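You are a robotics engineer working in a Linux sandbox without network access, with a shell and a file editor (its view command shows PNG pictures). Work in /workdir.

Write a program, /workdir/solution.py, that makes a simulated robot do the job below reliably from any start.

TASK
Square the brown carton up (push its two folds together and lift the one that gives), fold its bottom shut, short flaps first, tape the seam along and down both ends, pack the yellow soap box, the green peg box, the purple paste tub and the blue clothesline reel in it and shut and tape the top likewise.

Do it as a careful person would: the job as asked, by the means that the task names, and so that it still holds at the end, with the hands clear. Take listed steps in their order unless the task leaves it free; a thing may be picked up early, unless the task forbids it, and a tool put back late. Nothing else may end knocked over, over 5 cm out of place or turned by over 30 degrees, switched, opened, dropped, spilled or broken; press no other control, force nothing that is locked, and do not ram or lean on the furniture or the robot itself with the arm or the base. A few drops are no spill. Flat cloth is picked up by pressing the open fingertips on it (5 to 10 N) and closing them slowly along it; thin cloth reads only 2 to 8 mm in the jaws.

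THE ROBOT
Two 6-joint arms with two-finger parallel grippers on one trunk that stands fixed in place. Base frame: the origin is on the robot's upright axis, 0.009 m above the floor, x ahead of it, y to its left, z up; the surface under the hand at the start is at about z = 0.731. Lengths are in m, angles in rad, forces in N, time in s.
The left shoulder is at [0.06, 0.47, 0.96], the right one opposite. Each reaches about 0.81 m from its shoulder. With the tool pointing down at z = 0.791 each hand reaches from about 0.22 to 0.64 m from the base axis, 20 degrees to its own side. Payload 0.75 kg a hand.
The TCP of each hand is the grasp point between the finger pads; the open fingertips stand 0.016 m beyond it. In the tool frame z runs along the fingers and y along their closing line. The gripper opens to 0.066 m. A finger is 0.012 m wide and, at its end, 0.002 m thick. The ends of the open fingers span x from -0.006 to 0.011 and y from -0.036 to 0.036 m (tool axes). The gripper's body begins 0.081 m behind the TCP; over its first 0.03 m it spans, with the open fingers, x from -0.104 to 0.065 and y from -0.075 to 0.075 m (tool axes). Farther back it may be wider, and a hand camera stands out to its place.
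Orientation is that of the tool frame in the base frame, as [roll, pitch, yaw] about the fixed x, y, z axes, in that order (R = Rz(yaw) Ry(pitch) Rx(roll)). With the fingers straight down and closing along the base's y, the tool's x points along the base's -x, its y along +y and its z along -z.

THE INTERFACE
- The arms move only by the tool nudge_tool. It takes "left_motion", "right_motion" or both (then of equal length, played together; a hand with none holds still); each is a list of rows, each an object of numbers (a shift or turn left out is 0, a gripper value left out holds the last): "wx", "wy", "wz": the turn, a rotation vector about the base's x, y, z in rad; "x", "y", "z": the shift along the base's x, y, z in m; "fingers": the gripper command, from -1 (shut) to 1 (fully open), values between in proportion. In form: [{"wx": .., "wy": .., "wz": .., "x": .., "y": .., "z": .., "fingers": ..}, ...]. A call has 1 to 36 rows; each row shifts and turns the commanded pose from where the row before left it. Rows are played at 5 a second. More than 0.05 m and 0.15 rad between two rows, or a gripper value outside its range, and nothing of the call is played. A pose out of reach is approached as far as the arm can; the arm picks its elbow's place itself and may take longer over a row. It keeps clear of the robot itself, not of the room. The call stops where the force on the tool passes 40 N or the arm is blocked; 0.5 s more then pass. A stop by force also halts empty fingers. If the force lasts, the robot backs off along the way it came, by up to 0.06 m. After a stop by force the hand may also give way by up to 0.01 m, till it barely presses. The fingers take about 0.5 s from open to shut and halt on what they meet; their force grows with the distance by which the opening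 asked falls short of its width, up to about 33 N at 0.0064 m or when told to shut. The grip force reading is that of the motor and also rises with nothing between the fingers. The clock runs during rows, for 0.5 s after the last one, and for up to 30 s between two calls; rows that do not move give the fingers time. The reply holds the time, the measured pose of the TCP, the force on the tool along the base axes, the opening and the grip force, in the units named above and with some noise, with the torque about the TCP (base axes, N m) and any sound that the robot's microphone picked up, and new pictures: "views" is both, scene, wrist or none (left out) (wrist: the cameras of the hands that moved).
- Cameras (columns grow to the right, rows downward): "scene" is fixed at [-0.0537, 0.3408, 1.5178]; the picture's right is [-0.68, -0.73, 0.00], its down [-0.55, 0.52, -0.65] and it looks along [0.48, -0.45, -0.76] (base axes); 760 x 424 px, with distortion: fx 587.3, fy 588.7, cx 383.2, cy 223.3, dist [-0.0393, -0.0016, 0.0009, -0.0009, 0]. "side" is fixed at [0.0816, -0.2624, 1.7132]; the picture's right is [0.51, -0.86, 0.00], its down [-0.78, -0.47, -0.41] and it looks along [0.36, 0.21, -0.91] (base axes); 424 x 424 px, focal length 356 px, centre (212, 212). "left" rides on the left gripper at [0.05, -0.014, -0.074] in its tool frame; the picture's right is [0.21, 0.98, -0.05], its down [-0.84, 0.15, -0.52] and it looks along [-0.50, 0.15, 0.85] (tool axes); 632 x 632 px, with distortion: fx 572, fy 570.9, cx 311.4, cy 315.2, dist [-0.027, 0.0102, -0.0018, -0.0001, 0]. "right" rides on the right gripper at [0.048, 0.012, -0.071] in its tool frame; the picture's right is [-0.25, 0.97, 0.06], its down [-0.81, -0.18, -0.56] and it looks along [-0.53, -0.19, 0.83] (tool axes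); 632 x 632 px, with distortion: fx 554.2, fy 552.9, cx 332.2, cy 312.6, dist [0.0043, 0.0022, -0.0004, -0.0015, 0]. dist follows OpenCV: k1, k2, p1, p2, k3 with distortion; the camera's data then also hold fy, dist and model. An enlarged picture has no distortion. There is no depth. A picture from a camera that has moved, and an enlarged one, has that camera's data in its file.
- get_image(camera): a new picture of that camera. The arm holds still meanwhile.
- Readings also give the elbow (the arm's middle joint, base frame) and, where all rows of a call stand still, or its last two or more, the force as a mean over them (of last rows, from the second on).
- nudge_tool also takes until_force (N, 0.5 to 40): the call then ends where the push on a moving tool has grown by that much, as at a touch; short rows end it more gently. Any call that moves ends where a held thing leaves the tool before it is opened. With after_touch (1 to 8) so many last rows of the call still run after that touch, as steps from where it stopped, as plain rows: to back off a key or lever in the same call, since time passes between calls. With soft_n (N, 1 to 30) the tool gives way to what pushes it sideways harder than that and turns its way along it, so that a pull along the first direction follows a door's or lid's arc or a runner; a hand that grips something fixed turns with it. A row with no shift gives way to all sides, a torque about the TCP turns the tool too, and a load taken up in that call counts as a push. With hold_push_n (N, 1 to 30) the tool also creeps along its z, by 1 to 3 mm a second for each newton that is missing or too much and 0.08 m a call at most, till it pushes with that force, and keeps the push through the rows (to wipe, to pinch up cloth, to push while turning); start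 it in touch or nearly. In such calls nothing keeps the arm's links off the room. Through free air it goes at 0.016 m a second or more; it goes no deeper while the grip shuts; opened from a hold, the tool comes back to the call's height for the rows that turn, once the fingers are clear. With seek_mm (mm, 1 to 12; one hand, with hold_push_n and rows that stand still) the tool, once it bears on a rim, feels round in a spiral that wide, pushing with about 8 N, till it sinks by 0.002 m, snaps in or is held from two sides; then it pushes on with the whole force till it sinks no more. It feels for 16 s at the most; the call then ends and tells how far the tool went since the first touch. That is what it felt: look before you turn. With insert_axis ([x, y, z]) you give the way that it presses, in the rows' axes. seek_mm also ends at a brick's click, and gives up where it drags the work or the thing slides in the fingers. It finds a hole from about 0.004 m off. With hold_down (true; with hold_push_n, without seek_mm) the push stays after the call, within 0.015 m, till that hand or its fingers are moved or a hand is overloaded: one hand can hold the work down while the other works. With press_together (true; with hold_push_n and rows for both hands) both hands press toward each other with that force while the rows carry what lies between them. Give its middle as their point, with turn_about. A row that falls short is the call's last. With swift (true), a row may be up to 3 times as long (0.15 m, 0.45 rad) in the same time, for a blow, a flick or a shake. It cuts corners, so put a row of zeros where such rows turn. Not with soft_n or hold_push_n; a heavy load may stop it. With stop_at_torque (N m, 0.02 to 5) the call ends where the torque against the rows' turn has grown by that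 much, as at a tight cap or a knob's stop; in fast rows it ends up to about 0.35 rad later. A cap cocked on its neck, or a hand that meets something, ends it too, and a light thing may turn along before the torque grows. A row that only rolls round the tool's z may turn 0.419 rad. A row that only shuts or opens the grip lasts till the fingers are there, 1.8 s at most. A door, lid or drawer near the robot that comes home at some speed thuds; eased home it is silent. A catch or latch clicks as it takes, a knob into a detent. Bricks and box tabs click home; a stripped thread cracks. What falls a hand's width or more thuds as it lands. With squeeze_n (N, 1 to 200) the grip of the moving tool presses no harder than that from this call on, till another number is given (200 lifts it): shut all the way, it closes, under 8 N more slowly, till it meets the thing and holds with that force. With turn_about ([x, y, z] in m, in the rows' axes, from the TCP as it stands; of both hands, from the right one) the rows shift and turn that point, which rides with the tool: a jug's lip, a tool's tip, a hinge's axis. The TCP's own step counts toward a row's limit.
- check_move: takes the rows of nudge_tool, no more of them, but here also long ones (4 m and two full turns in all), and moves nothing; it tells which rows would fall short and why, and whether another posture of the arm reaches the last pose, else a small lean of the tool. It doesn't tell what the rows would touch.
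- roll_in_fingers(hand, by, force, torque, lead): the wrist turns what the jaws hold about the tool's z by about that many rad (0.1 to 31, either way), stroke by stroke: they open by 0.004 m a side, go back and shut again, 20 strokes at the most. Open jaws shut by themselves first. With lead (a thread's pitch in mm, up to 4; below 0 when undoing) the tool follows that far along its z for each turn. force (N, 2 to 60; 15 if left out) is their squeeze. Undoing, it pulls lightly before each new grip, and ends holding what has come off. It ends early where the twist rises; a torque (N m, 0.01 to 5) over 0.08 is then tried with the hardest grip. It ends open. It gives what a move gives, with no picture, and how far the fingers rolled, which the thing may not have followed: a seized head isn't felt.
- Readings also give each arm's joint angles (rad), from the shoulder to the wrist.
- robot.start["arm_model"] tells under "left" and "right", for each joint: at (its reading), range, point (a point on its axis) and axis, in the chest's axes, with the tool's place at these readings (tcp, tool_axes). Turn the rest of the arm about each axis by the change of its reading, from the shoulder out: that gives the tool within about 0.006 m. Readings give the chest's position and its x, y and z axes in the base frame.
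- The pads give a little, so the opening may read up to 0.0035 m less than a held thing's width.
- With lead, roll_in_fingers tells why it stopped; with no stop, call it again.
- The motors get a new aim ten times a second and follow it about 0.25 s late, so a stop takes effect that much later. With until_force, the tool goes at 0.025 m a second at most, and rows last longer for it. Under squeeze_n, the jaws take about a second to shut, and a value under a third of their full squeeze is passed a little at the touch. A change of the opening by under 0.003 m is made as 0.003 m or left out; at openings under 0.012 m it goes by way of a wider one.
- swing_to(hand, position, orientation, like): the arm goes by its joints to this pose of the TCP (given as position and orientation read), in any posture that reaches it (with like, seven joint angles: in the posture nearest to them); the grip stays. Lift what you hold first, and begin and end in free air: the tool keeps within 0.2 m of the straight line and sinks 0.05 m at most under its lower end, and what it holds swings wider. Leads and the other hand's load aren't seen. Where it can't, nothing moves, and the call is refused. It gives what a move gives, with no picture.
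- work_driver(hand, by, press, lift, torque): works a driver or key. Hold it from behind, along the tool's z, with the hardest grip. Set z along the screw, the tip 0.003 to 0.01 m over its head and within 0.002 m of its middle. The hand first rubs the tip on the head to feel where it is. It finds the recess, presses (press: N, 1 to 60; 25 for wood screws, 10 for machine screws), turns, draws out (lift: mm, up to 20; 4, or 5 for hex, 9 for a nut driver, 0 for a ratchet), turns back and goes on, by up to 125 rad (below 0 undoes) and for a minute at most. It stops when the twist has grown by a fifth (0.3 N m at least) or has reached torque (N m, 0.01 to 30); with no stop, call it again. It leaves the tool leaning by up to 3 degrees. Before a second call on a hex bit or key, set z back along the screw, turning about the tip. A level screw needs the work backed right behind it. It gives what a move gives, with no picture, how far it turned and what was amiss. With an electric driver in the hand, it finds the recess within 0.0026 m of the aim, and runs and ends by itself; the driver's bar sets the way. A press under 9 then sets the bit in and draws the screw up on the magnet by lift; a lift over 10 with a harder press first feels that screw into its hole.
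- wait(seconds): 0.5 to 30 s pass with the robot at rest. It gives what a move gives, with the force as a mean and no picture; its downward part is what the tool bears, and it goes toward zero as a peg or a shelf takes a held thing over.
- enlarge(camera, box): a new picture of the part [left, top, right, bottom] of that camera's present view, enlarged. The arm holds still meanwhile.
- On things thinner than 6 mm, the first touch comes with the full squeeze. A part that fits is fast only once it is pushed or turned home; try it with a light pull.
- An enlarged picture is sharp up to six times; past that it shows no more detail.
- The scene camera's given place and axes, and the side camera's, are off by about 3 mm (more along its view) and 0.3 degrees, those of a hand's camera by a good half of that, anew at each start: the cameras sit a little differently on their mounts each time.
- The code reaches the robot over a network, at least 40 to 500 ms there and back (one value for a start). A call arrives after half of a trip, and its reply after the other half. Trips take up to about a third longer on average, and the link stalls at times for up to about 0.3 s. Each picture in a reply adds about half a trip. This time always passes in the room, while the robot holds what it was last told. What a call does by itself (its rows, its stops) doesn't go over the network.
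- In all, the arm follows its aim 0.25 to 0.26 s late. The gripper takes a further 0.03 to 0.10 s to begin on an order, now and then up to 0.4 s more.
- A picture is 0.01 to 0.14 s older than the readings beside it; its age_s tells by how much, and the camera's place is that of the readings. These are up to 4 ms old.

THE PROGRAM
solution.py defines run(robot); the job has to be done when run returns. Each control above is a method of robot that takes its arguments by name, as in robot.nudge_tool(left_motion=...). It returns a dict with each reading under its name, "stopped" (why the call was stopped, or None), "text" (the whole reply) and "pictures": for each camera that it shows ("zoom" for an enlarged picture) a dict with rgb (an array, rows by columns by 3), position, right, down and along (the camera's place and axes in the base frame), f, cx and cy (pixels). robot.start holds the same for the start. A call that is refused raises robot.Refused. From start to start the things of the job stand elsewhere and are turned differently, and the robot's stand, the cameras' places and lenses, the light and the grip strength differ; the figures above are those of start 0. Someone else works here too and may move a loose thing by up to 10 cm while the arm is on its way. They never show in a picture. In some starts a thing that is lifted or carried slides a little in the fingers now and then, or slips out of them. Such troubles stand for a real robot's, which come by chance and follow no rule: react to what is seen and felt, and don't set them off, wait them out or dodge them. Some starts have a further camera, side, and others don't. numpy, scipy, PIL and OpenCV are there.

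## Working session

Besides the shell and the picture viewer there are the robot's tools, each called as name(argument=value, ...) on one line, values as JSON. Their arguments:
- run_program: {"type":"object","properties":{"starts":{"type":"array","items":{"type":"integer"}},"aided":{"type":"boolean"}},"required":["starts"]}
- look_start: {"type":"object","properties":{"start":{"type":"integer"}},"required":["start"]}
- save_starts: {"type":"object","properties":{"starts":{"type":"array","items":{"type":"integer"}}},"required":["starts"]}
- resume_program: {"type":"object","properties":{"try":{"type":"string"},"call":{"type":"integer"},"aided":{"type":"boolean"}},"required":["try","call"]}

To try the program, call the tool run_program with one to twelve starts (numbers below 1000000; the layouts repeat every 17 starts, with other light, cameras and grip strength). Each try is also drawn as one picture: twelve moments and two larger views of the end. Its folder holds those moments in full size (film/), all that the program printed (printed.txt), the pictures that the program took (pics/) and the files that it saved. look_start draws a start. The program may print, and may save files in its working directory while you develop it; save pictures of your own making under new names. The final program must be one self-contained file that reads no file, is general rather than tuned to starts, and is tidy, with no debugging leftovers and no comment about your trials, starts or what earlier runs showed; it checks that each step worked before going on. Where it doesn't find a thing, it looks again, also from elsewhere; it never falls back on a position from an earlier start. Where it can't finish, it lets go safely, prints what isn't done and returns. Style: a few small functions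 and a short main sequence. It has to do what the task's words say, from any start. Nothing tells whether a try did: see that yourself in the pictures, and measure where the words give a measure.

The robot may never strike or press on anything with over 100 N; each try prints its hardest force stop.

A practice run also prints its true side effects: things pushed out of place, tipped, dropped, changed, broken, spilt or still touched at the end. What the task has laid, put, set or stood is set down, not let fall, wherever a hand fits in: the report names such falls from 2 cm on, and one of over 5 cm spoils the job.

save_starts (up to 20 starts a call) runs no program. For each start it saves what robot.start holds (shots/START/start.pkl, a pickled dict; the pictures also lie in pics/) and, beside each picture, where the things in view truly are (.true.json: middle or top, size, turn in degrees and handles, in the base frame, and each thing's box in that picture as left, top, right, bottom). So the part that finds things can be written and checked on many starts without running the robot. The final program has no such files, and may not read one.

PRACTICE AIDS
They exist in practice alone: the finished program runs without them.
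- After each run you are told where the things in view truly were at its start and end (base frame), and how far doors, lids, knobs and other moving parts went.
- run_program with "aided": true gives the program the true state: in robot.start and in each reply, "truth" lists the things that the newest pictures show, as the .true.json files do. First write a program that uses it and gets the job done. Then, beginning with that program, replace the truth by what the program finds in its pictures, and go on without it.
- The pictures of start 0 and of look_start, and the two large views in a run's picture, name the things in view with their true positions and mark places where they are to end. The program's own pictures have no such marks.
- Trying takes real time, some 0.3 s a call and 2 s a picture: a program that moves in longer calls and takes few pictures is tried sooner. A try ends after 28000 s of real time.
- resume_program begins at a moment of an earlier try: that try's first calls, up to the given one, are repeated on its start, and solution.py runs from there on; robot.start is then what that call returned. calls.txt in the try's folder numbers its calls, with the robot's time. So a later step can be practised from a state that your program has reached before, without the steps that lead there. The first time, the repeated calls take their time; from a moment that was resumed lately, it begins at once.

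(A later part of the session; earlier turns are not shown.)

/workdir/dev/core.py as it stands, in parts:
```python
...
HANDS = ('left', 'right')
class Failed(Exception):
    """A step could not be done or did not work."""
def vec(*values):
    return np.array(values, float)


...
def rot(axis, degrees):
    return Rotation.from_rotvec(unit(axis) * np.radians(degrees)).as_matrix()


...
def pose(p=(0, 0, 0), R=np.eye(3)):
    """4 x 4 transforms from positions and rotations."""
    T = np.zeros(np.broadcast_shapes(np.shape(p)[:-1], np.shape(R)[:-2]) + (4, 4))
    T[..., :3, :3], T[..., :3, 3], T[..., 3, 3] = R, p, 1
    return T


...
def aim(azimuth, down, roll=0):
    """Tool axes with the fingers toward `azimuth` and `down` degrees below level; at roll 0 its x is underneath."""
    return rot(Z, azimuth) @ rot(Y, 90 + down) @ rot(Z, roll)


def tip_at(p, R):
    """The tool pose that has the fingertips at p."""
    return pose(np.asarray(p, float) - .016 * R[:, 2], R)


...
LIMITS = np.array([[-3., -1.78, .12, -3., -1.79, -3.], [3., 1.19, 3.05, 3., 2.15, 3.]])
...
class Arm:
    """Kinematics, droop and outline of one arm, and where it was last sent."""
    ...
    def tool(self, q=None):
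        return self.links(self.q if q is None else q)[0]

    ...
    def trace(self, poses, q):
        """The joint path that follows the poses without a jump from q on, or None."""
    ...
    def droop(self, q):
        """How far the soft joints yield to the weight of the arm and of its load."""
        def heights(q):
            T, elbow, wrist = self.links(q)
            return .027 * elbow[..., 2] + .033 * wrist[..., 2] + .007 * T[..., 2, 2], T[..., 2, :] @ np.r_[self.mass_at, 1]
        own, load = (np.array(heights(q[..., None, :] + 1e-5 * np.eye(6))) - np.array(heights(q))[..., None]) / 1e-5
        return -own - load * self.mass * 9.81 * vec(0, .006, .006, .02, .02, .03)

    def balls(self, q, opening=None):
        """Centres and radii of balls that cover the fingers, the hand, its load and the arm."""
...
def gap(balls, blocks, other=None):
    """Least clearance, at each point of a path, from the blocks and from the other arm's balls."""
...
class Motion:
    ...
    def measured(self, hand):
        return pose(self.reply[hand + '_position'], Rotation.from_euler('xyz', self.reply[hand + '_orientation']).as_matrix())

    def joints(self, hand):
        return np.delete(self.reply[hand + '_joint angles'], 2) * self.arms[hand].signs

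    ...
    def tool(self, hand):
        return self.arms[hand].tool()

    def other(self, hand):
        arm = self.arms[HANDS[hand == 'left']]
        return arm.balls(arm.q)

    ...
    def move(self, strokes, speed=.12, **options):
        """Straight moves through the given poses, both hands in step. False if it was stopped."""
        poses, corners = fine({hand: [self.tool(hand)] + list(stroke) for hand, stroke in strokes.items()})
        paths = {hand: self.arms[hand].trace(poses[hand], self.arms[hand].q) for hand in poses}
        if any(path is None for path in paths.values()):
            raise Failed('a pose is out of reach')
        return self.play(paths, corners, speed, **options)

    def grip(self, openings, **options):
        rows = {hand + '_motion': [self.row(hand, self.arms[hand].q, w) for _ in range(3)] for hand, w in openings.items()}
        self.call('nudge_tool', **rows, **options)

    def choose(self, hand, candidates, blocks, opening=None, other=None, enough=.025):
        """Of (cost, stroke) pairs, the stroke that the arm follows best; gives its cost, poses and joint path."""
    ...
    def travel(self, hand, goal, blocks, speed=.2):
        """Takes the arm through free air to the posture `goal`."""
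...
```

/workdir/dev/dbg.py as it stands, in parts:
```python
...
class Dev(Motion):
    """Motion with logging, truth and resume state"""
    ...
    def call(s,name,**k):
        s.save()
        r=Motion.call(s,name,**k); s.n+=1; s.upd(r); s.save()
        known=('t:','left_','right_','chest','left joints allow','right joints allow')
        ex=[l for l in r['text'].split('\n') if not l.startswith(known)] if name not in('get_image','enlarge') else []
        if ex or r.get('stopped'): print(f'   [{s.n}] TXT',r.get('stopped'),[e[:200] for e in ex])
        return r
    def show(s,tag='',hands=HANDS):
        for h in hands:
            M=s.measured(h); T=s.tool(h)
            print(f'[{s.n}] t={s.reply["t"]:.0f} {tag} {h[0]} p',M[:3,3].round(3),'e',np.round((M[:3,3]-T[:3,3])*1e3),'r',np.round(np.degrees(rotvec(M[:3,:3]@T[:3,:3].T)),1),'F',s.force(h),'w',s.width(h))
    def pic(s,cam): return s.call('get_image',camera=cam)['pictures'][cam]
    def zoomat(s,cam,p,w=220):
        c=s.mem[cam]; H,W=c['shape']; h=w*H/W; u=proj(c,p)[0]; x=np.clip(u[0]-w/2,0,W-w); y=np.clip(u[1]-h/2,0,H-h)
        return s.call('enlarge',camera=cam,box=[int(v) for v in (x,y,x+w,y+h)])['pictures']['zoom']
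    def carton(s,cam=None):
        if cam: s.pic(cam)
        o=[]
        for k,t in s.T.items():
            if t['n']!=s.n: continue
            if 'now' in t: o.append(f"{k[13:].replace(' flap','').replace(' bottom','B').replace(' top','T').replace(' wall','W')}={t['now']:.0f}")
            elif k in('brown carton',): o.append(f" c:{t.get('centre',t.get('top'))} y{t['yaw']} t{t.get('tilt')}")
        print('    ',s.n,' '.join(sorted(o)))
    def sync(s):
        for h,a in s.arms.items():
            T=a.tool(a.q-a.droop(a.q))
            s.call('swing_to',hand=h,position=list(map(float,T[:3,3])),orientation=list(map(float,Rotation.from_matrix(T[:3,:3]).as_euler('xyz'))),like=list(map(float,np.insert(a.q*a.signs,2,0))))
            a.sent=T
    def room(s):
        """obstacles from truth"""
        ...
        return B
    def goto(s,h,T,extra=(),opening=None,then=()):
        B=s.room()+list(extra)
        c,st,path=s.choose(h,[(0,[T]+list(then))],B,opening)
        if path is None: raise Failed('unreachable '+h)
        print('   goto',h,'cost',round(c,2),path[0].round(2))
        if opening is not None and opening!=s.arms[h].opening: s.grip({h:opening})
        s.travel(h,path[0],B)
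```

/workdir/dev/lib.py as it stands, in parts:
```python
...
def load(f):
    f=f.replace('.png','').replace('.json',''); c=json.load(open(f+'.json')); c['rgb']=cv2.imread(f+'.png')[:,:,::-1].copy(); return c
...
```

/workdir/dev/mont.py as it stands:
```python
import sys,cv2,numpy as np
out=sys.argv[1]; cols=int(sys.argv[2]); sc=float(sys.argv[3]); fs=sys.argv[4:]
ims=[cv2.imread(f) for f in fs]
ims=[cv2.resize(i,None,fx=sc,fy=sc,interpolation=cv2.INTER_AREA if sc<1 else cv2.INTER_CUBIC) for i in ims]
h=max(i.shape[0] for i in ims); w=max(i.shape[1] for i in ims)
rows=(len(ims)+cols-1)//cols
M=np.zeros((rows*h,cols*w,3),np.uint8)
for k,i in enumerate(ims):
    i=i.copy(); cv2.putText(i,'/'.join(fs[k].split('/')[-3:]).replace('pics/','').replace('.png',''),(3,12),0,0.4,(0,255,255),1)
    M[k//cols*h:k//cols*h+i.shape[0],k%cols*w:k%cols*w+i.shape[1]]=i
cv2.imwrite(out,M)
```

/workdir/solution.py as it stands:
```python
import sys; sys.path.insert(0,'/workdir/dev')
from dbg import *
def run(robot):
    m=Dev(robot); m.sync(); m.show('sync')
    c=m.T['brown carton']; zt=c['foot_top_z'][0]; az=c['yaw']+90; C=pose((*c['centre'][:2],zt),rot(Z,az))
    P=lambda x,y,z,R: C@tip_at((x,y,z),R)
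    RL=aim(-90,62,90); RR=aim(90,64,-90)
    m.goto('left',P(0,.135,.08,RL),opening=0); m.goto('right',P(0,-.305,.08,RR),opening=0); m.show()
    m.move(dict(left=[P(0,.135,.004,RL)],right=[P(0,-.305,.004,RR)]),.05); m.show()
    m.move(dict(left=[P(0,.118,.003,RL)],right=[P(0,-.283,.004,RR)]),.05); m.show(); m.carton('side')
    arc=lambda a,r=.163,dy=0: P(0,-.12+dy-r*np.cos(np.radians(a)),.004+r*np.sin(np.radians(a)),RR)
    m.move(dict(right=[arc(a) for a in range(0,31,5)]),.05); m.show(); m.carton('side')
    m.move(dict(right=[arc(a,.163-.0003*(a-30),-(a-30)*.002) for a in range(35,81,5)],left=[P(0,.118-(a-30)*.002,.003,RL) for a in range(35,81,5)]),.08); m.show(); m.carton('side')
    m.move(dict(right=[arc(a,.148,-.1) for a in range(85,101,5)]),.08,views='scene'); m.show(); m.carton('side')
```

run_program(starts=[5], aided=true)

```text
start 5: the program crashed; ended at 2 s after 2 calls; force stops 0; side effects: none; picture: runs/016_start5/film.png
truly, at the start (base frame, m): brown carton middle [0.429, -0.085, 0.744], turned -92.0 degrees; yellow soap box middle [0.455, 0.213, 0.772], turned 85.0 degrees; brown carton inside top [0.385, -0.084, 0.831], turned -92.0 degrees; green peg box middle [0.558, 0.206, 0.774], turned -37.0 degrees; purple paste tub middle [0.629, 0.265, 0.774], turned 51.0 degrees; blue clothesline reel middle [0.656, 0.163, 0.774], turned 21.0 degrees; goods board middle [0.553, 0.207, 0.749], turned -85.0 degrees; brown carton left bottom flap middle [0.341, -0.047, 0.751], turned to 0.0 degrees (shut 90.0, open 0.0); brown carton front bottom flap middle [0.336, -0.082, 0.744], turned to 0.0 degrees (shut 90.0, open 0.0); brown carton back bottom flap middle [0.329, -0.252, 0.754], turned to 0.0 degrees (shut 90.0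, open 0.0); brown carton left wall middle [0.431, -0.05, 0.751], turned to 2.0 degrees (shut 90.0, open 0.0); brown carton right bottom flap middle [0.332, -0.287, 0.747], turned to -0.0 degrees (shut 90.0, open 0.0); brown carton back wall middle [0.423, -0.255, 0.754], turned to 178.0 degrees (shut 90.0, open 0.0); brown carton left top flap middle [0.52, -0.054, 0.751], turned to 0.0 degrees (shut 90.0, open 0.0); brown carton front top flap middle [0.523, -0.089, 0.744], turned to 0.0 degrees (shut 90.0, open 0.0); brown carton back top flap middle [0.517, -0.259, 0.754], turned to 0.0 degrees (shut 90.0, open 0.0)
truly, at the end (base frame, m): brown carton middle [0.429, -0.085, 0.744], turned -92.0 degrees; yellow soap box middle [0.455, 0.213, 0.772], turned 85.0 degrees; brown carton inside top [0.385, -0.084, 0.831], turned -92.0 degrees; green peg box middle [0.558, 0.206, 0.774], turned -37.0 degrees; purple paste tub middle [0.629, 0.265, 0.774], turned 51.0 degrees; blue clothesline reel middle [0.656, 0.163, 0.774], turned 21.0 degrees; goods board middle [0.553, 0.207, 0.749], turned -85.0 degrees; brown carton left bottom flap middle [0.341, -0.047, 0.751], turned to 0.0 degrees (shut 90.0, open 0.0); brown carton front bottom flap middle [0.336, -0.082, 0.744], turned to 0.0 degrees (shut 90.0, open 0.0); brown carton back bottom flap middle [0.329, -0.252, 0.754], turned to 0.0 degrees (shut 90.0, open 0.0); brown carton left wall middle [0.431, -0.05, 0.751], turned to 2.0 degrees (shut 90.0, open 0.0); brown carton right bottom flap middle [0.332, -0.287, 0.747], turned to -0.0 degrees (shut 90.0, open 0.0); brown carton back wall middle [0.423, -0.255, 0.754], turned to 178.0 degrees (shut 90.0, open 0.0); brown carton left top flap middle [0.52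, -0.054, 0.751], turned to 0.0 degrees (shut 90.0, open 0.0); brown carton front top flap middle [0.523, -0.089, 0.744], turned to 0.0 degrees (shut 90.0, open 0.0); brown carton back top flap middle [0.517, -0.259, 0.754], turned to 0.0 degrees (shut 90.0, open 0.0)
truly, parts that move: brown carton left bottom flap turns from 90 (shut) to 0 (open) degrees: 0 at the start, 0 to 0 on the way, 0 at the end; brown carton front bottom flap turns from 90 (shut) to 0 (open) degrees: 0 at the start, 0 to 0 on the way, 0 at the end; brown carton back bottom flap turns from 90 (shut) to 0 (open) degrees: 0 at the start, 0 to 0 on the way, 0 at the end; brown carton left wall turns from 90 (shut) to 0 (open) degrees: 2 at the start, 2 to 2 on the way, 2 at the end; brown carton right bottom flap turns from 90 (shut) to 0 (open) degrees: -0 at the start, -0 to -0 on the way, -0 at the end; brown carton back wall turns from 90 (shut) to 0 (open) degrees: 178 at the start, 178 to 178 on the way, 178 at the end; brown carton left top flap turns from 90 (shut) to 0 (open) degrees: 0 at the start, 0 to 0 on the way, 0 at the end; brown carton front top flap turns from 90 (shut) to 0 (open) degrees: 0 at the start, 0 to 0 on the way, 0 at the end
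[2] t=2 sync l p [0.374 0.186 1.012] e [ 1. -0.  0.] r [-0.2 -0.3  0.1] F [ 2.4 -2.   0.6] w 0.0661
[2] t=2 sync r p [ 0.27  -0.104  1.065] e [-0. -0.  0.] r [-0.  -0.1 -0. ] F [-1.3 -1.9 -1.4] w 0.0661
Traceback (most recent call last):
  File "solution.py", line 8, in run
    m.goto('left',P(0,.135,.08,RL),opening=0); m.goto('right',P(0,-.305,.08,RR),opening=0); m.show()
    ~~~~~~^^^^^^^^^^^^^^^^^^^^^^^^^^^^^^^^^^^
  File "/workdir/dev/dbg.py", line 63, in goto
    B=s.room()+list(extra)
      ~~~~~~^^
  File "/workdir/dev/dbg.py", line 59, in room
    t=s.T['carton leaflet']; L=pose((*t['centre'][:2],zt),rot(Z,(t['yaw']+180)%180-90))
      ~~~^^^^^^^^^^^^^^^^^^
KeyError: 'carton leaflet'
```

```bash
cd /workdir && python3 - <<'EOF'
import re
s=open('dev/dbg.py').read()
s=s.replace("""        t=s.T['carton leaflet'];""","""        if 'carton leaflet' not in s.T:
            c=s.T['brown carton']; s.T['carton leaflet']=dict(centre=vec(*c['centre'])+rot(Z,c['yaw']+90)@vec(.3,-.12,0),yaw=c['yaw'],size=[.42,.193,.265],n=-1)
        t=s.T['carton leaflet'];""")
open('dev/dbg.py','w').write(s)
EOF
cat > dev/dry.py <<'EOF'
"""dry.py START | dry.py START RUN CALL : kinematic dry run of solution.py"""
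import sys,pickle,json,glob,runpy,os; sys.path.insert(0,'/workdir/dev')
from core import *
class Fake:
    class Refused(Exception): pass
    def __init__(s,n,st=None):
        s.start=pickle.load(open(f'/workdir/shots/{n}/start.pkl','rb')); T={}
        for f in glob.glob(f'/workdir/shots/{n}/pics/*.true.json'):
            t=json.load(open(f))
            for x in (t if isinstance(t,list) else t['things']): T[x['name']]=x
        s.start['truth']=list(T.values()); s.a={h:Arm(h) for h in HANDS}
        for h,a in s.a.items(): q=np.delete(s.start[h+'_joint angles'],2)*a.signs; a.q=q-a.droop(q); a.sent=a.tool()
        if st:
            d=pickle.load(open(glob.glob(f'/workdir/runs/{st[0]}*/st/{st[1]}.pkl')[0],'rb')); s.start.update(d['reply']); s.start['truth']=list(d['T'].values())
            for h,a in s.a.items(): a.q=d['arms'][h]['q']; a.sent=d['arms'][h]['sent']
        s.r=dict(s.start,text='',stopped=None)
    def out(s):
        for h,a in s.a.items():
            q=a.q+a.droop(a.q); T=a.tool(q); s.r[h+'_position']=T[:3,3]; s.r[h+'_orientation']=Rotation.from_matrix(T[:3,:3]).as_euler('xyz'); s.r[h+'_joint angles']=np.insert(q*a.signs,2,0)
        return dict(s.r)
    def nudge_tool(s,**k):
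        for h,a in s.a.items():
            rows=k.get(h+'_motion',[]); assert len(rows)<=36
            for r in rows:
                d=vec(*[r.get(c,0) for c in 'xyz']); w=vec(*[r.get('w'+c,0) for c in 'xyz']); assert np.linalg.norm(d)<=.05 and np.linalg.norm(w)<=.15,(d,w)
                a.sent=pose(a.sent[:3,3]+d,Rotation.from_rotvec(w).as_matrix()@a.sent[:3,:3]); p=a.trace(a.sent[None],a.q)
                if p is not None: a.q=p[0]
                if 'fingers' in r: s.r[h+'_grip_width']=round((r['fingers']+1)*.033,4)
        s.r['t']+=.5+.2*max(len(k.get(h+'_motion',[])) for h in HANDS)
        return s.out()
    def swing_to(s,hand,position,orientation,like=None):
        a=s.a[hand]; a.sent=pose(position,Rotation.from_euler('xyz',orientation).as_matrix()); a.q=a.trace(a.sent[None],np.delete(like,2)*a.signs)[0]; return s.out()
    def get_image(s,camera): return s.out()
    def wait(s,seconds): return s.out()
    def enlarge(s,camera,box): r=s.out(); r['pictures']=dict(zoom=r['pictures'][camera]); return r
os.makedirs('/tmp/dry',exist_ok=True); os.chdir('/tmp/dry')
runpy.run_path('/workdir/solution.py')['run'](Fake(int(sys.argv[1]),sys.argv[2:] or None))
EOF
time python3 dev/dry.py 5 | cut -c1-150
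```

```text
   [1] TXT None ['']
   [2] TXT None ['']
[2] t=0 sync l p [0.373 0.187 1.012] e [-0.  0. -0.] r [ 0.  0. -0.] F [ 0.7 -0.2 -0.4] w 0.0661
[2] t=0 sync r p [ 0.27  -0.104  1.065] e [-0. -0.  0.] r [-0.  0. -0.] F [ 0.1 -0.4 -0.4] w 0.0661
   goto left cost 0.13 [-0.7   0.67  1.42  2.61 -0.82 -0.35]
   [3] TXT None ['']
   [4] TXT None ['']
   [5] TXT None ['']
   goto right cost 0.08 [-0.04  0.3   2.07  0.61  0.88  2.72]
   [6] TXT None ['']
   [7] TXT None ['']
[7] t=18  l p [0.436 0.06  0.832] e [ 2.  2. -4.] r [ 0.3  0.2 -0. ] F [ 0.7 -0.2 -0.4] w 0.0
[7] t=18  r p [ 0.415 -0.398  0.832] e [-4. -2. -5.] r [ 0.   1.  -0.6] F [ 0.1 -0.4 -0.4] w 0.0
   [8] TXT None ['']
[8] t=20  l p [0.434 0.061 0.754] e [-0.  4. -6.] r [0.4 0.4 0.2] F [ 0.7 -0.2 -0.4] w 0.0
[8] t=20  r p [ 0.414 -0.399  0.756] e [-4. -2. -4.] r [-0.   0.7 -0.2] F [ 0.1 -0.4 -0.4] w 0.0
   [9] TXT None ['']
[9] t=21  l p [0.432 0.038 0.756] e [-2. -2. -3.] r [ 0.1  0.2 -0.2] F [ 0.7 -0.2 -0.4] w 0.0
[9] t=21  r p [ 0.415 -0.373  0.756] e [-4.  2. -4.] r [-0.1  0.8 -0. ] F [ 0.1 -0.4 -0.4] w 0.0
     10  c:[0.429, -0.085, 0.744] y-92.0 t0 backB=0 backT=0 backW=178 frontB=0 frontT=0 leftB=0 leftT=0 leftW=2 rightB=-0
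   [11] TXT None ['']
[11] t=24  l p [0.432 0.038 0.756] e [-2. -2. -3.] r [ 0.1  0.2 -0.2] F [ 0.7 -0.2 -0.4] w 0.0
[11] t=24  r p [ 0.422 -0.351  0.847] e [3. 2. 5.] r [ 0.1 -0.7  0.2] F [ 0.1 -0.4 -0.4] w 0.0
     12  c:[0.429, -0.085, 0.744] y-92.0 t0 backB=0 backT=0 backW=178 frontB=0 frontT=0 leftB=0 leftT=0 leftW=2 rightB=-0Traceback (most recent call last):
  File "/workdir/dev/dry.py", line 37, in <module>
    runpy.run_path('/workdir/solution.py')['run'](Fake(int(sys.argv[1]),sys.argv[2:] or None))
    ~~~~~~~~~~~~~~~~~~~~~~~~~~~~~~~~~~~~~~~~~~~~~^^^^^^^^^^^^^^^^^^^^^^^^^^^^^^^^^^^^^^^^^^^^^
  File "/workdir/solution.py", line 13, in run
    m.move(dict(right=[arc(a,.163-.0003*(a-30),-(a-30)*.002) for a in range(35,81,5)],left=[P(0,.118-(a-30)*.002,.003,RL) for a in range(35,81,5)]),.08); m.show(); m.carton('side')
    ~~~~~~^^^^^^^^^^^^^^^^^^^^^^^^^^^^^^^^^^^^^^^^^^^^^^^^^^^^^^^^^^^^^^^^^^^^^^^^^^^^^^^^^^^^^^^^^^^^^^^^^^^^^^^^^^^^^^^^^^^^^^^^^^^^^^^^^^^^^^^^^^^^^^
  File "/workdir/dev/core.py", line 266, in move
    raise Failed('a pose is out of reach')
core.Failed: a pose is out of reach

real	0m0.420s
user	0m0.593s
sys	0m0.032s
```

```bash
cd /workdir && python3 - <<'EOF'
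s=open('dev/dbg.py').read()
s=s[:s.index("    def goto")]+'''    def goto(s,h,cands,extra=(),opening=None,enough=.0):
        """cands: pose | stroke | list of (cost,stroke)"""
        if isinstance(cands,np.ndarray): cands=[cands]
        if isinstance(cands[0],np.ndarray): cands=[(0,cands)]
        c,st,path=s.choose(h,cands,s.room(),opening,enough=enough)
        if path is None: raise Failed('unreachable '+h)
        print('   goto',h,'cand',[i for i,x in enumerate(cands) if x[1] is st],'cost',round(c,2),path[0].round(2),path[-1].round(2))
        if opening is not None and opening!=s.arms[h].opening: s.grip({h:opening})
        s.travel(h,path[0],s.room()+list(extra)); return st
'''
s=s.replace("if not l.startswith(known)]","if l and not l.startswith(known)]")
open('dev/dbg.py','w').write(s)
EOF
cat > solution.py <<'EOF'
import sys; sys.path.insert(0,'/workdir/dev')
from dbg import *
def run(robot):
    m=Dev(robot); m.sync()
    c=m.T['brown carton']; zt=c['foot_top_z'][0]; az=c['yaw']+90; C=m.mem['C']=pose((*c['centre'][:2],zt),rot(Z,az))
    P=lambda x,y,z,R: C@tip_at((x,y,z),R)
    RL=aim(-90,55,-90); RR=aim(90,64,90)
    arc=lambda a,r=.163,dy=0: P(0,-.12+dy-r*np.cos(np.radians(a)),.004+r*np.sin(np.radians(a)),RR)
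    m.goto('left',[P(0,.135,.08,RL),P(0,.135,.004,RL),P(0,.018,.004,RL)],opening=0); m.goto('right',[P(0,-.305,.08,RR),P(0,-.305,.004,RR),arc(100),arc(150)],opening=0); m.show()
    m.move(dict(left=[P(0,.135,.004,RL)],right=[P(0,-.305,.004,RR)]),.05); m.show()
    m.move(dict(left=[P(0,.118,.003,RL)],right=[P(0,-.283,.004,RR)]),.05); m.show(); m.carton('side')
    m.move(dict(right=[arc(a) for a in range(0,31,5)]),.05); m.show(); m.carton('side')
    m.move(dict(right=[arc(a,.163-.0003*(a-30),-(a-30)*.002) for a in range(35,81,5)],left=[P(0,.118-(a-30)*.002,.003,RL) for a in range(35,81,5)]),.08); m.show(); m.carton('side')
    m.move(dict(right=[arc(a,.148,-.1) for a in range(85,101,5)]),.08,views='scene'); m.show(); m.carton('side')
EOF
python3 dev/dry.py 5 | grep -v '^\[\|c:'
```

```text
   goto left cand [0] cost 0.26 [-0.66  0.65  1.5  -0.75  0.75 -0.13] [-0.84  1.05  0.99 -0.63  0.74 -0.4 ]
   goto right cand [0] cost 0.07 [-0.04  0.3   2.07  0.61  0.88 -0.42] [0.7  0.61 1.48 0.47 0.79 0.45]
```

run_program(starts=[5], aided=true)

```text
start 5: the program ran to its end; ended at 24 s after 15 calls; force stops 0; side effects: the hand isn't clear of parcel; picture: runs/017_start5/film.png
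truly, at the start (base frame, m): brown carton middle [0.429, -0.085, 0.744], turned -92.0 degrees; yellow soap box middle [0.455, 0.213, 0.772], turned 85.0 degrees; brown carton inside top [0.385, -0.084, 0.831], turned -92.0 degrees; green peg box middle [0.558, 0.206, 0.774], turned -37.0 degrees; purple paste tub middle [0.629, 0.265, 0.774], turned 51.0 degrees; blue clothesline reel middle [0.656, 0.163, 0.774], turned 21.0 degrees; goods board middle [0.553, 0.207, 0.749], turned -85.0 degrees; brown carton left bottom flap middle [0.341, -0.047, 0.751], turned to 0.0 degrees (shut 90.0, open 0.0); brown carton front bottom flap middle [0.336, -0.082, 0.744], turned to 0.0 degrees (shut 90.0, open 0.0); brown carton back bottom flap middle [0.329, -0.252, 0.754], turned to 0.0 degrees (shut 90.0, open 0.0); brown carton left wall middle [0.431, -0.05, 0.751], turned to 2.0 degrees (shut 90.0, open 0.0); brown carton right bottom flap middle [0.332, -0.287, 0.747], turned to -0.0 degrees (shut 90.0, open 0.0); brown carton back wall middle [0.423, -0.255, 0.754], turned to 178.0 degrees (shut 90.0, open 0.0); brown carton left top flap middle [0.52, -0.054, 0.751], turned to 0.0 degrees (shut 90.0, open 0.0); brown carton front top flap middle [0.523, -0.089, 0.744], turned to 0.0 degrees (shut 90.0, open 0.0); brown carton back top flap middle [0.517, -0.259, 0.754], turned to 0.0 degrees (shut 90.0, open 0.0)
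truly, at the end (base frame, m): brown carton middle [0.43, -0.08, 0.744], turned -92.0 degrees; yellow soap box middle [0.455, 0.213, 0.772], turned 85.0 degrees; brown carton inside top [0.385, -0.079, 0.831], turned -92.0 degrees; green peg box middle [0.558, 0.206, 0.774], turned -37.0 degrees; purple paste tub middle [0.629, 0.265, 0.774], turned 51.0 degrees; blue clothesline reel middle [0.656, 0.163, 0.774], turned 21.0 degrees; brown carton left wall middle [0.431, -0.045, 0.751], turned to 2.0 degrees (shut 90.0, open 0.0); brown carton left top flap middle [0.521, -0.049, 0.751], turned to 0.0 degrees (shut 90.0, open 0.0); brown carton left bottom flap middle [0.341, -0.042, 0.751], turned to 0.0 degrees (shut 90.0, open 0.0); brown carton front top flap middle [0.524, -0.084, 0.744], turned to 0.0 degrees (shut 90.0, open 0.0); brown carton front bottom flap middle [0.336, -0.077, 0.744], turned to 0.0 degrees (shut 90.0, open 0.0); brown carton back wall middle [0.423, -0.25, 0.754], turned to 178.0 degrees (shut 90.0, open 0.0); brown carton back top flap middle [0.517, -0.254, 0.754], turned to 0.0 degrees (shut 90.0, open 0.0); brown carton back bottom flap middle [0.329, -0.246, 0.754], turned to 0.0 degrees (shut 90.0, open 0.0); brown carton right bottom flap middle [0.332, -0.282, 0.747], turned to -0.0 degrees (shut 90.0, open 0.0); red tape gun middle [0.462, -0.486, 0.771], turned -10.0 degrees
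truly, parts that move: brown carton left bottom flap turns from 90 (shut) to 0 (open) degrees: 0 at the start, 0 to 0 on the way, 0 at the end; brown carton front bottom flap turns from 90 (shut) to 0 (open) degrees: 0 at the start, 0 to 0 on the way, 0 at the end; brown carton back bottom flap turns from 90 (shut) to 0 (open) degrees: 0 at the start, 0 to 0 on the way, 0 at the end; brown carton left wall turns from 90 (shut) to 0 (open) degrees: 2 at the start, 2 to 2 on the way, 2 at the end; brown carton right bottom flap turns from 90 (shut) to 0 (open) degrees: -0 at the start, -0 to -0 on the way, -0 at the end; brown carton back wall turns from 90 (shut) to 0 (open) degrees: 178 at the start, 178 to 178 on the way, 178 at the end; brown carton left top flap turns from 90 (shut) to 0 (open) degrees: 0 at the start, 0 to 0 on the way, 0 at the end; brown carton front top flap turns from 90 (shut) to 0 (open) degrees: 0 at the start, 0 to 0 on the way, 0 at the end
   goto left cand [0] cost 0.26 [-0.66  0.65  1.5  -0.75  0.75 -0.13] [-0.84  1.05  0.99 -0.63  0.74 -0.4 ]
   goto right cand [0] cost 0.07 [-0.04  0.3   2.07  0.61  0.88 -0.42] [0.7  0.61 1.48 0.47 0.79 0.45]
[6] t=11  l p [0.435 0.061 0.837] e [1. 2. 2.] r [-0.2 -0.3  0.2] F [-1.2  0.2  2.1] w 0.0
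[6] t=11  r p [ 0.418 -0.397  0.837] e [-0. -0.  1.] r [-0.2  0.2 -0.1] F [0.9 0.3 1. ] w 0.0
[7] t=13  l p [0.435 0.058 0.766] e [ 1. -1.  7.] r [-0.4 -0.4  0.1] F [-2.9  0.2  6.4] w 0.0
[7] t=13  r p [ 0.417 -0.397  0.761] e [-1.  0.  0.] r [0.  0.3 0.1] F [-0.8  0.8  1.5] w 0.0
[8] t=14  l p [0.435 0.04  0.763] e [ 2. -2.  5.] r [-0.5 -0.6  0.1] F [-4.1  3.7  2.6] w 0.0
[8] t=14  r p [ 0.418 -0.376  0.76 ] e [-1. -1. -0.] r [-0.   0.  -0.2] F [-1.1 -0.5  1.7] w 0.0
     9  c:[0.43, -0.082, 0.744] y-92.0 t0 backB=0 backT=0 backW=178 frontT=0 leftB=0 leftT=0 leftW=2 rightB=-0 rightT=-0
[10] t=18  l p [0.435 0.04  0.763] e [ 2. -2.  5.] r [-0.5 -0.7  0.1] F [-3.9  4.   2.1] w 0.0
[10] t=18  r p [ 0.42  -0.353  0.841] e [ 1.  0. -1.] r [ 0.2  0.1 -0.2] F [-0.6 -1.1 -3.6] w 0.0
     11  c:[0.43, -0.08, 0.744] y-92.0 t0 backT=0 backW=178 frontB=0 frontT=0 leftB=0 leftT=0 leftW=2 rightB=-0 rightT=-0
[12] t=21  l p [ 0.43  -0.06   0.765] e [-0. -2.  7.] r [-0.2 -0.3 -0.1] F [-6.3  6.7  2.3] w 0.0
[12] t=21  r p [ 0.42  -0.338  0.906] e [ 0. -0. -0.] r [-0.2  0.  -0.2] F [-1.2 -0.1 -3.4] w 0.0
     13  c:[0.43, -0.08, 0.744] y-92.0 t0 backB=0 backT=0 backW=178 frontB=0 frontT=0 leftB=0 leftT=0 leftW=2 rightB=-0 rightT=-0
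[14] t=23  l p [ 0.43  -0.061  0.766] e [-0. -3.  8.] r [-0.5 -0.3  0. ] F [-4.2  4.9  2.8] w 0.0
[14] t=23  r p [ 0.423 -0.287  0.906] e [ 1. -1.  0.] r [-0.1 -0.1  0.1] F [-4.4 -1.7  0.2] w 0.0
     15  c:[0.43, -0.08, 0.744] y-92.0 t0 backB=0 backT=0 backW=178 frontB=0 frontT=0 leftB=0 leftT=0 leftW=2 rightB=-0
```

```bash
cd /workdir && ls runs/017_start5/film runs/017_start5/pics; python3 dev/mont.py pics/a.png 3 .8 runs/017_start5/film/0[4-9]*.png
```

```text
runs/017_start5/film:
00_0s.png
01_0s.png
02_6s.png
03_6s.png
04_11s.png
05_11s.png
06_18s.png
07_18s.png
08_23s.png
09_23s.png
10_24s.png
11_24s.png

runs/017_start5/pics:
000_left.json
000_left.png
000_right.json
000_right.png
000_scene.json
000_scene.png
000_side.json
000_side.png
011_side.json
011_side.png
014_side.json
014_side.png
016_side.json
016_side.png
017_scene.json
017_scene.png
018_side.json
018_side.png
```

View /workdir/pics/a.png

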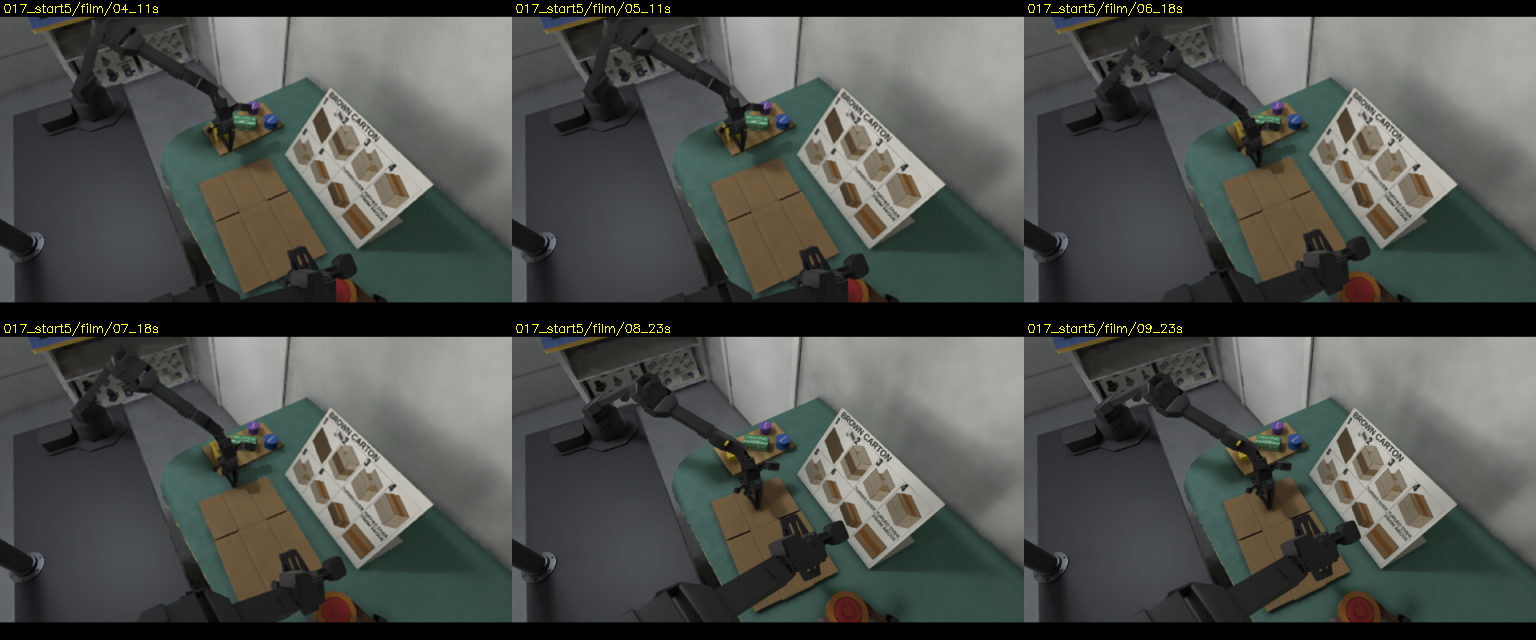

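```bash
cd /workdir && cat > solution.py <<'EOF'
import sys; sys.path.insert(0,'/workdir/dev')
from dbg import *
def run(robot):
    m=Dev(robot); m.sync()
    park={h:pose((.3,.55*a.side,1.05),aim(0,60)) for h,a in m.arms.items()}
    for h in HANDS: m.goto(h,park[h])
    D=[]
    def keep(k,c): D.append((k,c,m.joints(k) if k in HANDS else None,m.measured(k) if k in HANDS else None,m.arms[k].lead.copy() if k in HANDS else None))
    for k in('scene','side'): keep(k,m.pic(k))
    B=m.room()
    tg=[vec(*m.T[k]['centre']) for k in('goods board','carton leaflet','brown carton')]
    for k in('scene','side'):
        for t in tg: keep('z'+k,m.zoomat(k,t,330 if k=='scene' else 170))
    rng=np.random.default_rng(1)
    for h in HANDS:
        a=m.arms[h]; c=robot.start['pictures'][h]
        T0=pose(robot.start[h+'_position'],Rotation.from_euler('xyz',robot.start[h+'_orientation']).as_matrix())
        M=np.linalg.inv(T0)@pose(c['position'],np.array([c['right'],c['down'],c['along']]).T)
        q=rng.uniform(*LIMITS,(300000,6)); q[:,0]=-a.side*rng.uniform(-.2,1.2,len(q)); q[:,3]*=.6
        Cm=a.tool(q)@M; t=(tg[0]*.35+tg[1]*.5+tg[2]*.15); d=t-Cm[:,:3,3]; r=np.linalg.norm(d,axis=1)
        ok=(r>.25)&(r<.5)&((d*Cm[:,:3,2]).sum(1)/r>.96)&(d[:,0]>.08)&(d[:,2]<-.08); q=q[ok]
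        q=q[gap(a.balls(q),B,m.other(h))>.05]; print(len(q)); q=list(q[:26])
        while q:
            i=np.argmin([np.abs(x-a.q).max() for x in q]); m.travel(h,q.pop(i),B); keep(h,m.pic(h))
        m.goto(h,park[h])
    pickle.dump((D,m.T),open('cal.pkl','wb'))
EOF
time python3 dev/dry.py 5 | grep -v '^\[\|c:'
```

```text
   goto left cand [0] cost 0.07 [ 0.52 -0.67  2.27 -0.28  1.09  0.59] [ 0.52 -0.67  2.27 -0.28  1.09  0.59]
   goto right cand [0] cost 0.08 [-0.52 -0.67  2.27  0.28  1.09 -0.59] [-0.52 -0.67  2.27  0.28  1.09 -0.59]
526
   goto left cand [0] cost 0.12 [ 0.52 -0.67  2.27 -0.28  1.09  0.59] [ 0.52 -0.67  2.27 -0.28  1.09  0.59]
722
   goto right cand [0] cost 0.18 [-0.52 -0.67  2.27  0.28  1.09 -0.59] [-0.52 -0.67  2.27  0.28  1.09 -0.59]
real	0m1.468s
user	0m1.423s
sys	0m0.231s
```

run_program(starts=[5,3,1], aided=true)

```text
start 5: the program ran to its end; ended at 235 s after 122 calls; force stops 0; side effects: none; picture: runs/018_start5/film.png
truly, at the start (base frame, m): brown carton middle [0.429, -0.085, 0.744], turned -92.0 degrees; yellow soap box middle [0.455, 0.213, 0.772], turned 85.0 degrees; brown carton inside top [0.385, -0.084, 0.831], turned -92.0 degrees; green peg box middle [0.558, 0.206, 0.774], turned -37.0 degrees; purple paste tub middle [0.629, 0.265, 0.774], turned 51.0 degrees; blue clothesline reel middle [0.656, 0.163, 0.774], turned 21.0 degrees; goods board middle [0.553, 0.207, 0.749], turned -85.0 degrees; brown carton left bottom flap middle [0.341, -0.047, 0.751], turned to 0.0 degrees (shut 90.0, open 0.0); brown carton front bottom flap middle [0.336, -0.082, 0.744], turned to 0.0 degrees (shut 90.0, open 0.0); brown carton back bottom flap middle [0.329, -0.252, 0.754], turned to 0.0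 degrees (shut 90.0, open 0.0); brown carton left wall middle [0.431, -0.05, 0.751], turned to 2.0 degrees (shut 90.0, open 0.0); brown carton right bottom flap middle [0.332, -0.287, 0.747], turned to -0.0 degrees (shut 90.0, open 0.0); brown carton back wall middle [0.423, -0.255, 0.754], turned to 178.0 degrees (shut 90.0, open 0.0); brown carton left top flap middle [0.52, -0.054, 0.751], turned to 0.0 degrees (shut 90.0, open 0.0); brown carton front top flap middle [0.523, -0.089, 0.744], turned to 0.0 degrees (shut 90.0, open 0.0); brown carton back top flap middle [0.517, -0.259, 0.754], turned to 0.0 degrees (shut 90.0, open 0.0)
truly, at the end (base frame, m): brown carton middle [0.429, -0.085, 0.744], turned -92.0 degrees; yellow soap box middle [0.455, 0.213, 0.772], turned 85.0 degrees; brown carton inside top [0.385, -0.084, 0.831], turned -92.0 degrees; green peg box middle [0.558, 0.206, 0.774], turned -37.0 degrees; purple paste tub middle [0.629, 0.265, 0.774], turned 51.0 degrees; blue clothesline reel middle [0.656, 0.163, 0.774], turned 21.0 degrees; red tape gun middle [0.462, -0.486, 0.771], turned -10.0 degrees; brown carton right bottom flap middle [0.332, -0.287, 0.747], turned to -0.0 degrees (shut 90.0, open 0.0); brown carton back bottom flap middle [0.329, -0.252, 0.754], turned to 0.0 degrees (shut 90.0, open 0.0); brown carton back wall middle [0.423, -0.255, 0.754], turned to 178.0 degrees (shut 90.0, open 0.0)
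truly, parts that move: brown carton left bottom flap turns from 90 (shut) to 0 (open) degrees: 0 at the start, 0 to 0 on the way, 0 at the end; brown carton front bottom flap turns from 90 (shut) to 0 (open) degrees: 0 at the start, 0 to 0 on the way, 0 at the end; brown carton back bottom flap turns from 90 (shut) to 0 (open) degrees: 0 at the start, 0 to 0 on the way, 0 at the end; brown carton left wall turns from 90 (shut) to 0 (open) degrees: 2 at the start, 2 to 2 on the way, 2 at the end; brown carton right bottom flap turns from 90 (shut) to 0 (open) degrees: -0 at the start, -0 to -0 on the way, -0 at the end; brown carton back wall turns from 90 (shut) to 0 (open) degrees: 178 at the start, 178 to 178 on the way, 178 at the end; brown carton left top flap turns from 90 (shut) to 0 (open) degrees: 0 at the start, 0 to 0 on the way, 0 at the end; brown carton front top flap turns from 90 (shut) to 0 (open) degrees: 0 at the start, 0 to 0 on the way, 0 at the end
   goto left cand [0] cost 0.07 [ 0.52 -0.67  2.27 -0.28  1.09  0.59] [ 0.52 -0.67  2.27 -0.28  1.09  0.59]
   goto right cand [0] cost 0.08 [-0.52 -0.67  2.27  0.28  1.09 -0.59] [-0.52 -0.67  2.27  0.28  1.09 -0.59]
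526
   goto left cand [0] cost 0.12 [ 0.52 -0.67  2.27 -0.28  1.09  0.59] [ 0.52 -0.67  2.27 -0.28  1.09  0.59]
722
   goto right cand [0] cost 0.18 [-0.52 -0.67  2.27  0.28  1.09 -0.59] [-0.52 -0.67  2.27  0.28  1.09 -0.59]

start 3: the program crashed; ended at 2 s after 2 calls; force stops 0; side effects: none; picture: runs/018_start3/film.png
truly, at the start (base frame, m): brown carton middle [0.41, -0.124, 0.737], turned -92.0 degrees; yellow soap box middle [0.619, 0.153, 0.765], turned -93.0 degrees; brown carton inside top [0.365, -0.122, 0.823], turned -92.0 degrees; green peg box middle [0.537, 0.202, 0.767], turned -78.0 degrees; purple paste tub middle [0.446, 0.25, 0.766], turned -120.0 degrees; blue clothesline reel middle [0.455, 0.144, 0.764], turned -168.0 degrees; brown carton back wall middle [0.403, -0.294, 0.746], turned to 178.0 degrees (shut 90.0, open 0.0); brown carton back bottom flap middle [0.31, -0.29, 0.746], turned to 0.0 degrees (shut 90.0, open 0.0); brown carton front bottom flap middle [0.316, -0.12, 0.737], turned to 0.0 degrees (shut 90.0, open 0.0); brown carton left wall middle [0.411, -0.089, 0.744], turned to 2.0 degrees (shut 90.0, open 0.0); brown carton left bottom flap middle [0.321, -0.085, 0.744], turned to 0.0 degrees (shut 90.0, open 0.0); brown carton right wall middle [0.402, -0.329, 0.74], turned to 2.0 degrees (shut 90.0, open 0.0); brown carton right bottom flap middle [0.312, -0.325, 0.74], turned to -0.0 degrees (shut 90.0, open 0.0); brown carton back top flap middle [0.497, -0.297, 0.746], turned to 0.0 degrees (shut 90.0, open 0.0); brown carton front top flap middle [0.504, -0.128, 0.737], turned to 0.0 degrees (shut 90.0, open 0.0); brown carton left top flap middle [0.501, -0.092, 0.744], turned to 0.0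 degrees (shut 90.0, open 0.0)
truly, at the end (base frame, m): brown carton middle [0.41, -0.124, 0.737], turned -92.0 degrees; yellow soap box middle [0.619, 0.153, 0.765], turned -93.0 degrees; brown carton inside top [0.365, -0.122, 0.823], turned -92.0 degrees; green peg box middle [0.537, 0.202, 0.767], turned -78.0 degrees; purple paste tub middle [0.446, 0.25, 0.766], turned -120.0 degrees; blue clothesline reel middle [0.455, 0.144, 0.764], turned -168.0 degrees; brown carton back wall middle [0.403, -0.294, 0.746], turned to 178.0 degrees (shut 90.0, open 0.0); brown carton back bottom flap middle [0.31, -0.29, 0.746], turned to 0.0 degrees (shut 90.0, open 0.0); brown carton front bottom flap middle [0.316, -0.12, 0.737], turned to 0.0 degrees (shut 90.0, open 0.0); brown carton left wall middle [0.411, -0.089, 0.744], turned to 2.0 degrees (shut 90.0, open 0.0); brown carton left bottom flap middle [0.321, -0.085, 0.744], turned to 0.0 degrees (shut 90.0, open 0.0); brown carton right wall middle [0.402, -0.329, 0.74], turned to 2.0 degrees (shut 90.0, open 0.0); brown carton right bottom flap middle [0.312, -0.325, 0.74], turned to -0.0 degrees (shut 90.0, open 0.0); brown carton back top flap middle [0.497, -0.297, 0.746], turned to 0.0 degrees (shut 90.0, open 0.0); brown carton front top flap middle [0.504, -0.128, 0.737], turned to 0.0 degrees (shut 90.0, open 0.0); brown carton left top flap middle [0.501, -0.092, 0.744], turned to 0.0 degrees (shut 90.0, open 0.0)
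truly, parts that move: brown carton back wall turns from 90 (shut) to 0 (open) degrees: 178 at the start, 178 to 178 on the way, 178 at the end; brown carton back bottom flap turns from 90 (shut) to 0 (open) degrees: 0 at the start, 0 to 0 on the way, 0 at the end; brown carton front bottom flap turns from 90 (shut) to 0 (open) degrees: 0 at the start, 0 to 0 on the way, 0 at the end; brown carton left wall turns from 90 (shut) to 0 (open) degrees: 2 at the start, 2 to 2 on the way, 2 at the end; brown carton left bottom flap turns from 90 (shut) to 0 (open) degrees: 0 at the start, 0 to 0 on the way, 0 at the end; brown carton right wall turns from 90 (shut) to 0 (open) degrees: 2 at the start, 2 to 2 on the way, 2 at the end; brown carton right bottom flap turns from 90 (shut) to 0 (open) degrees: -0 at the start, -0 to -0 on the way, -0 at the end; brown carton back top flap turns from 90 (shut) to 0 (open) degrees: 0 at the start, 0 to 0 on the way, 0 at the end
Traceback (most recent call last):
  File "solution.py", line 6, in run
    for h in HANDS: m.goto(h,park[h])
                    ~~~~~~^^^^^^^^^^^
  File "/workdir/dev/dbg.py", line 68, in goto
    c,st,path=s.choose(h,cands,s.room(),opening,enough=enough)
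                               ~~~~~~^^
  File "/workdir/dev/dbg.py", line 55, in room
    zt=s.mem.setdefault('zt',s.T['goods board']['foot_top_z'][0])
                             ~~~^^^^^^^^^^^^^^^
KeyError: 'goods board'

start 1: the program ran to its end; ended at 219 s after 119 calls; force stops 0; side effects: none; picture: runs/018_start1/film.png
truly, at the start (base frame, m): brown carton middle [0.456, -0.069, 0.745], turned -94.0 degrees; yellow soap box middle [0.467, 0.218, 0.772], turned -117.0 degrees; brown carton inside top [0.412, -0.065, 0.832], turned -94.0 degrees; green peg box middle [0.539, 0.202, 0.774], turned 79.0 degrees; purple paste tub middle [0.64, 0.15, 0.775], turned 51.0 degrees; blue clothesline reel middle [0.657, 0.239, 0.774], turned 52.0 degrees; brown carton left bottom flap middle [0.369, -0.027, 0.752], turned to 0.0 degrees (shut 90.0, open 0.0); brown carton front bottom flap middle [0.363, -0.062, 0.745], turned to 0.0 degrees (shut 90.0, open 0.0); goods board middle [0.554, 0.219, 0.749], turned -96.0 degrees; brown carton back bottom flap middle [0.35, -0.231, 0.755], turned to 0.0 degrees (shut 90.0, open 0.0); brown carton left wall middle [0.459, -0.034, 0.752], turned to 2.0 degrees (shut 90.0, open 0.0); brown carton right bottom flap middle [0.351, -0.267, 0.748], turned to -0.0 degrees (shut 90.0, open 0.0); brown carton back wall middle [0.444, -0.238, 0.755], turned to 178.0 degrees (shut 90.0, open 0.0); brown carton right wall middle [0.441, -0.273, 0.748], turned to 2.0 degrees (shut 90.0, open 0.0); brown carton left top flap middle [0.548, -0.04, 0.752], turned to 0.0 degrees (shut 90.0, open 0.0); brown carton front top flap middle [0.55, -0.076, 0.745], turned to 0.0 degrees (shut 90.0, open 0.0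)
truly, at the end (base frame, m): brown carton middle [0.456, -0.069, 0.745], turned -94.0 degrees; yellow soap box middle [0.467, 0.218, 0.772], turned -117.0 degrees; brown carton inside top [0.412, -0.065, 0.832], turned -94.0 degrees; green peg box middle [0.539, 0.202, 0.774], turned 79.0 degrees; purple paste tub middle [0.64, 0.15, 0.775], turned 51.0 degrees; blue clothesline reel middle [0.657, 0.239, 0.774], turned 52.0 degrees; red tape gun middle [0.537, -0.492, 0.772], turned 69.0 degrees; brown carton right bottom flap middle [0.351, -0.267, 0.748], turned to -0.0 degrees (shut 90.0, open 0.0); brown carton right wall middle [0.441, -0.273, 0.748], turned to 2.0 degrees (shut 90.0, open 0.0); brown carton back bottom flap middle [0.35, -0.231, 0.755], turned to 0.0 degrees (shut 90.0, open 0.0)
truly, parts that move: brown carton left bottom flap turns from 90 (shut) to 0 (open) degrees: 0 at the start, 0 to 0 on the way, 0 at the end; brown carton front bottom flap turns from 90 (shut) to 0 (open) degrees: 0 at the start, 0 to 0 on the way, 0 at the end; brown carton back bottom flap turns from 90 (shut) to 0 (open) degrees: 0 at the start, 0 to 0 on the way, 0 at the end; brown carton left wall turns from 90 (shut) to 0 (open) degrees: 2 at the start, 2 to 2 on the way, 2 at the end; brown carton right bottom flap turns from 90 (shut) to 0 (open) degrees: -0 at the start, -0 to -0 on the way, -0 at the end; brown carton back wall turns from 90 (shut) to 0 (open) degrees: 178 at the start, 178 to 178 on the way, 178 at the end; brown carton right wall turns from 90 (shut) to 0 (open) degrees: 2 at the start, 2 to 2 on the way, 2 at the end; brown carton left top flap turns from 90 (shut) to 0 (open) degrees: 0 at the start, 0 to 0 on the way, 0 at the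 end
   goto left cand [0] cost 0.06 [ 0.52 -0.67  2.27 -0.28  1.09  0.59] [ 0.52 -0.67  2.27 -0.28  1.09  0.59]
   goto right cand [0] cost 0.08 [-0.52 -0.67  2.27  0.28  1.09 -0.59] [-0.52 -0.67  2.27  0.28  1.09 -0.59]
520
   goto left cand [0] cost 0.09 [ 0.52 -0.67  2.27 -0.28  1.09  0.59] [ 0.52 -0.67  2.27 -0.28  1.09  0.59]
697
   goto right cand [0] cost 0.13 [-0.52 -0.67  2.27  0.28  1.09 -0.59] [-0.52 -0.67  2.27  0.28  1.09 -0.59]
```

```bash
cd /workdir && python3 dev/mont.py pics/a.png 6 .42 $(ls runs/018_start5/pics/*_left.png | sed -n '2~5p') $(ls runs/018_start1/pics/*_right.png | sed -n '2~5p'); python3 -c "
import cv2; print(cv2.__version__, hasattr(cv2,'SIFT_create'))"
```

```text
4.12.0 True
```

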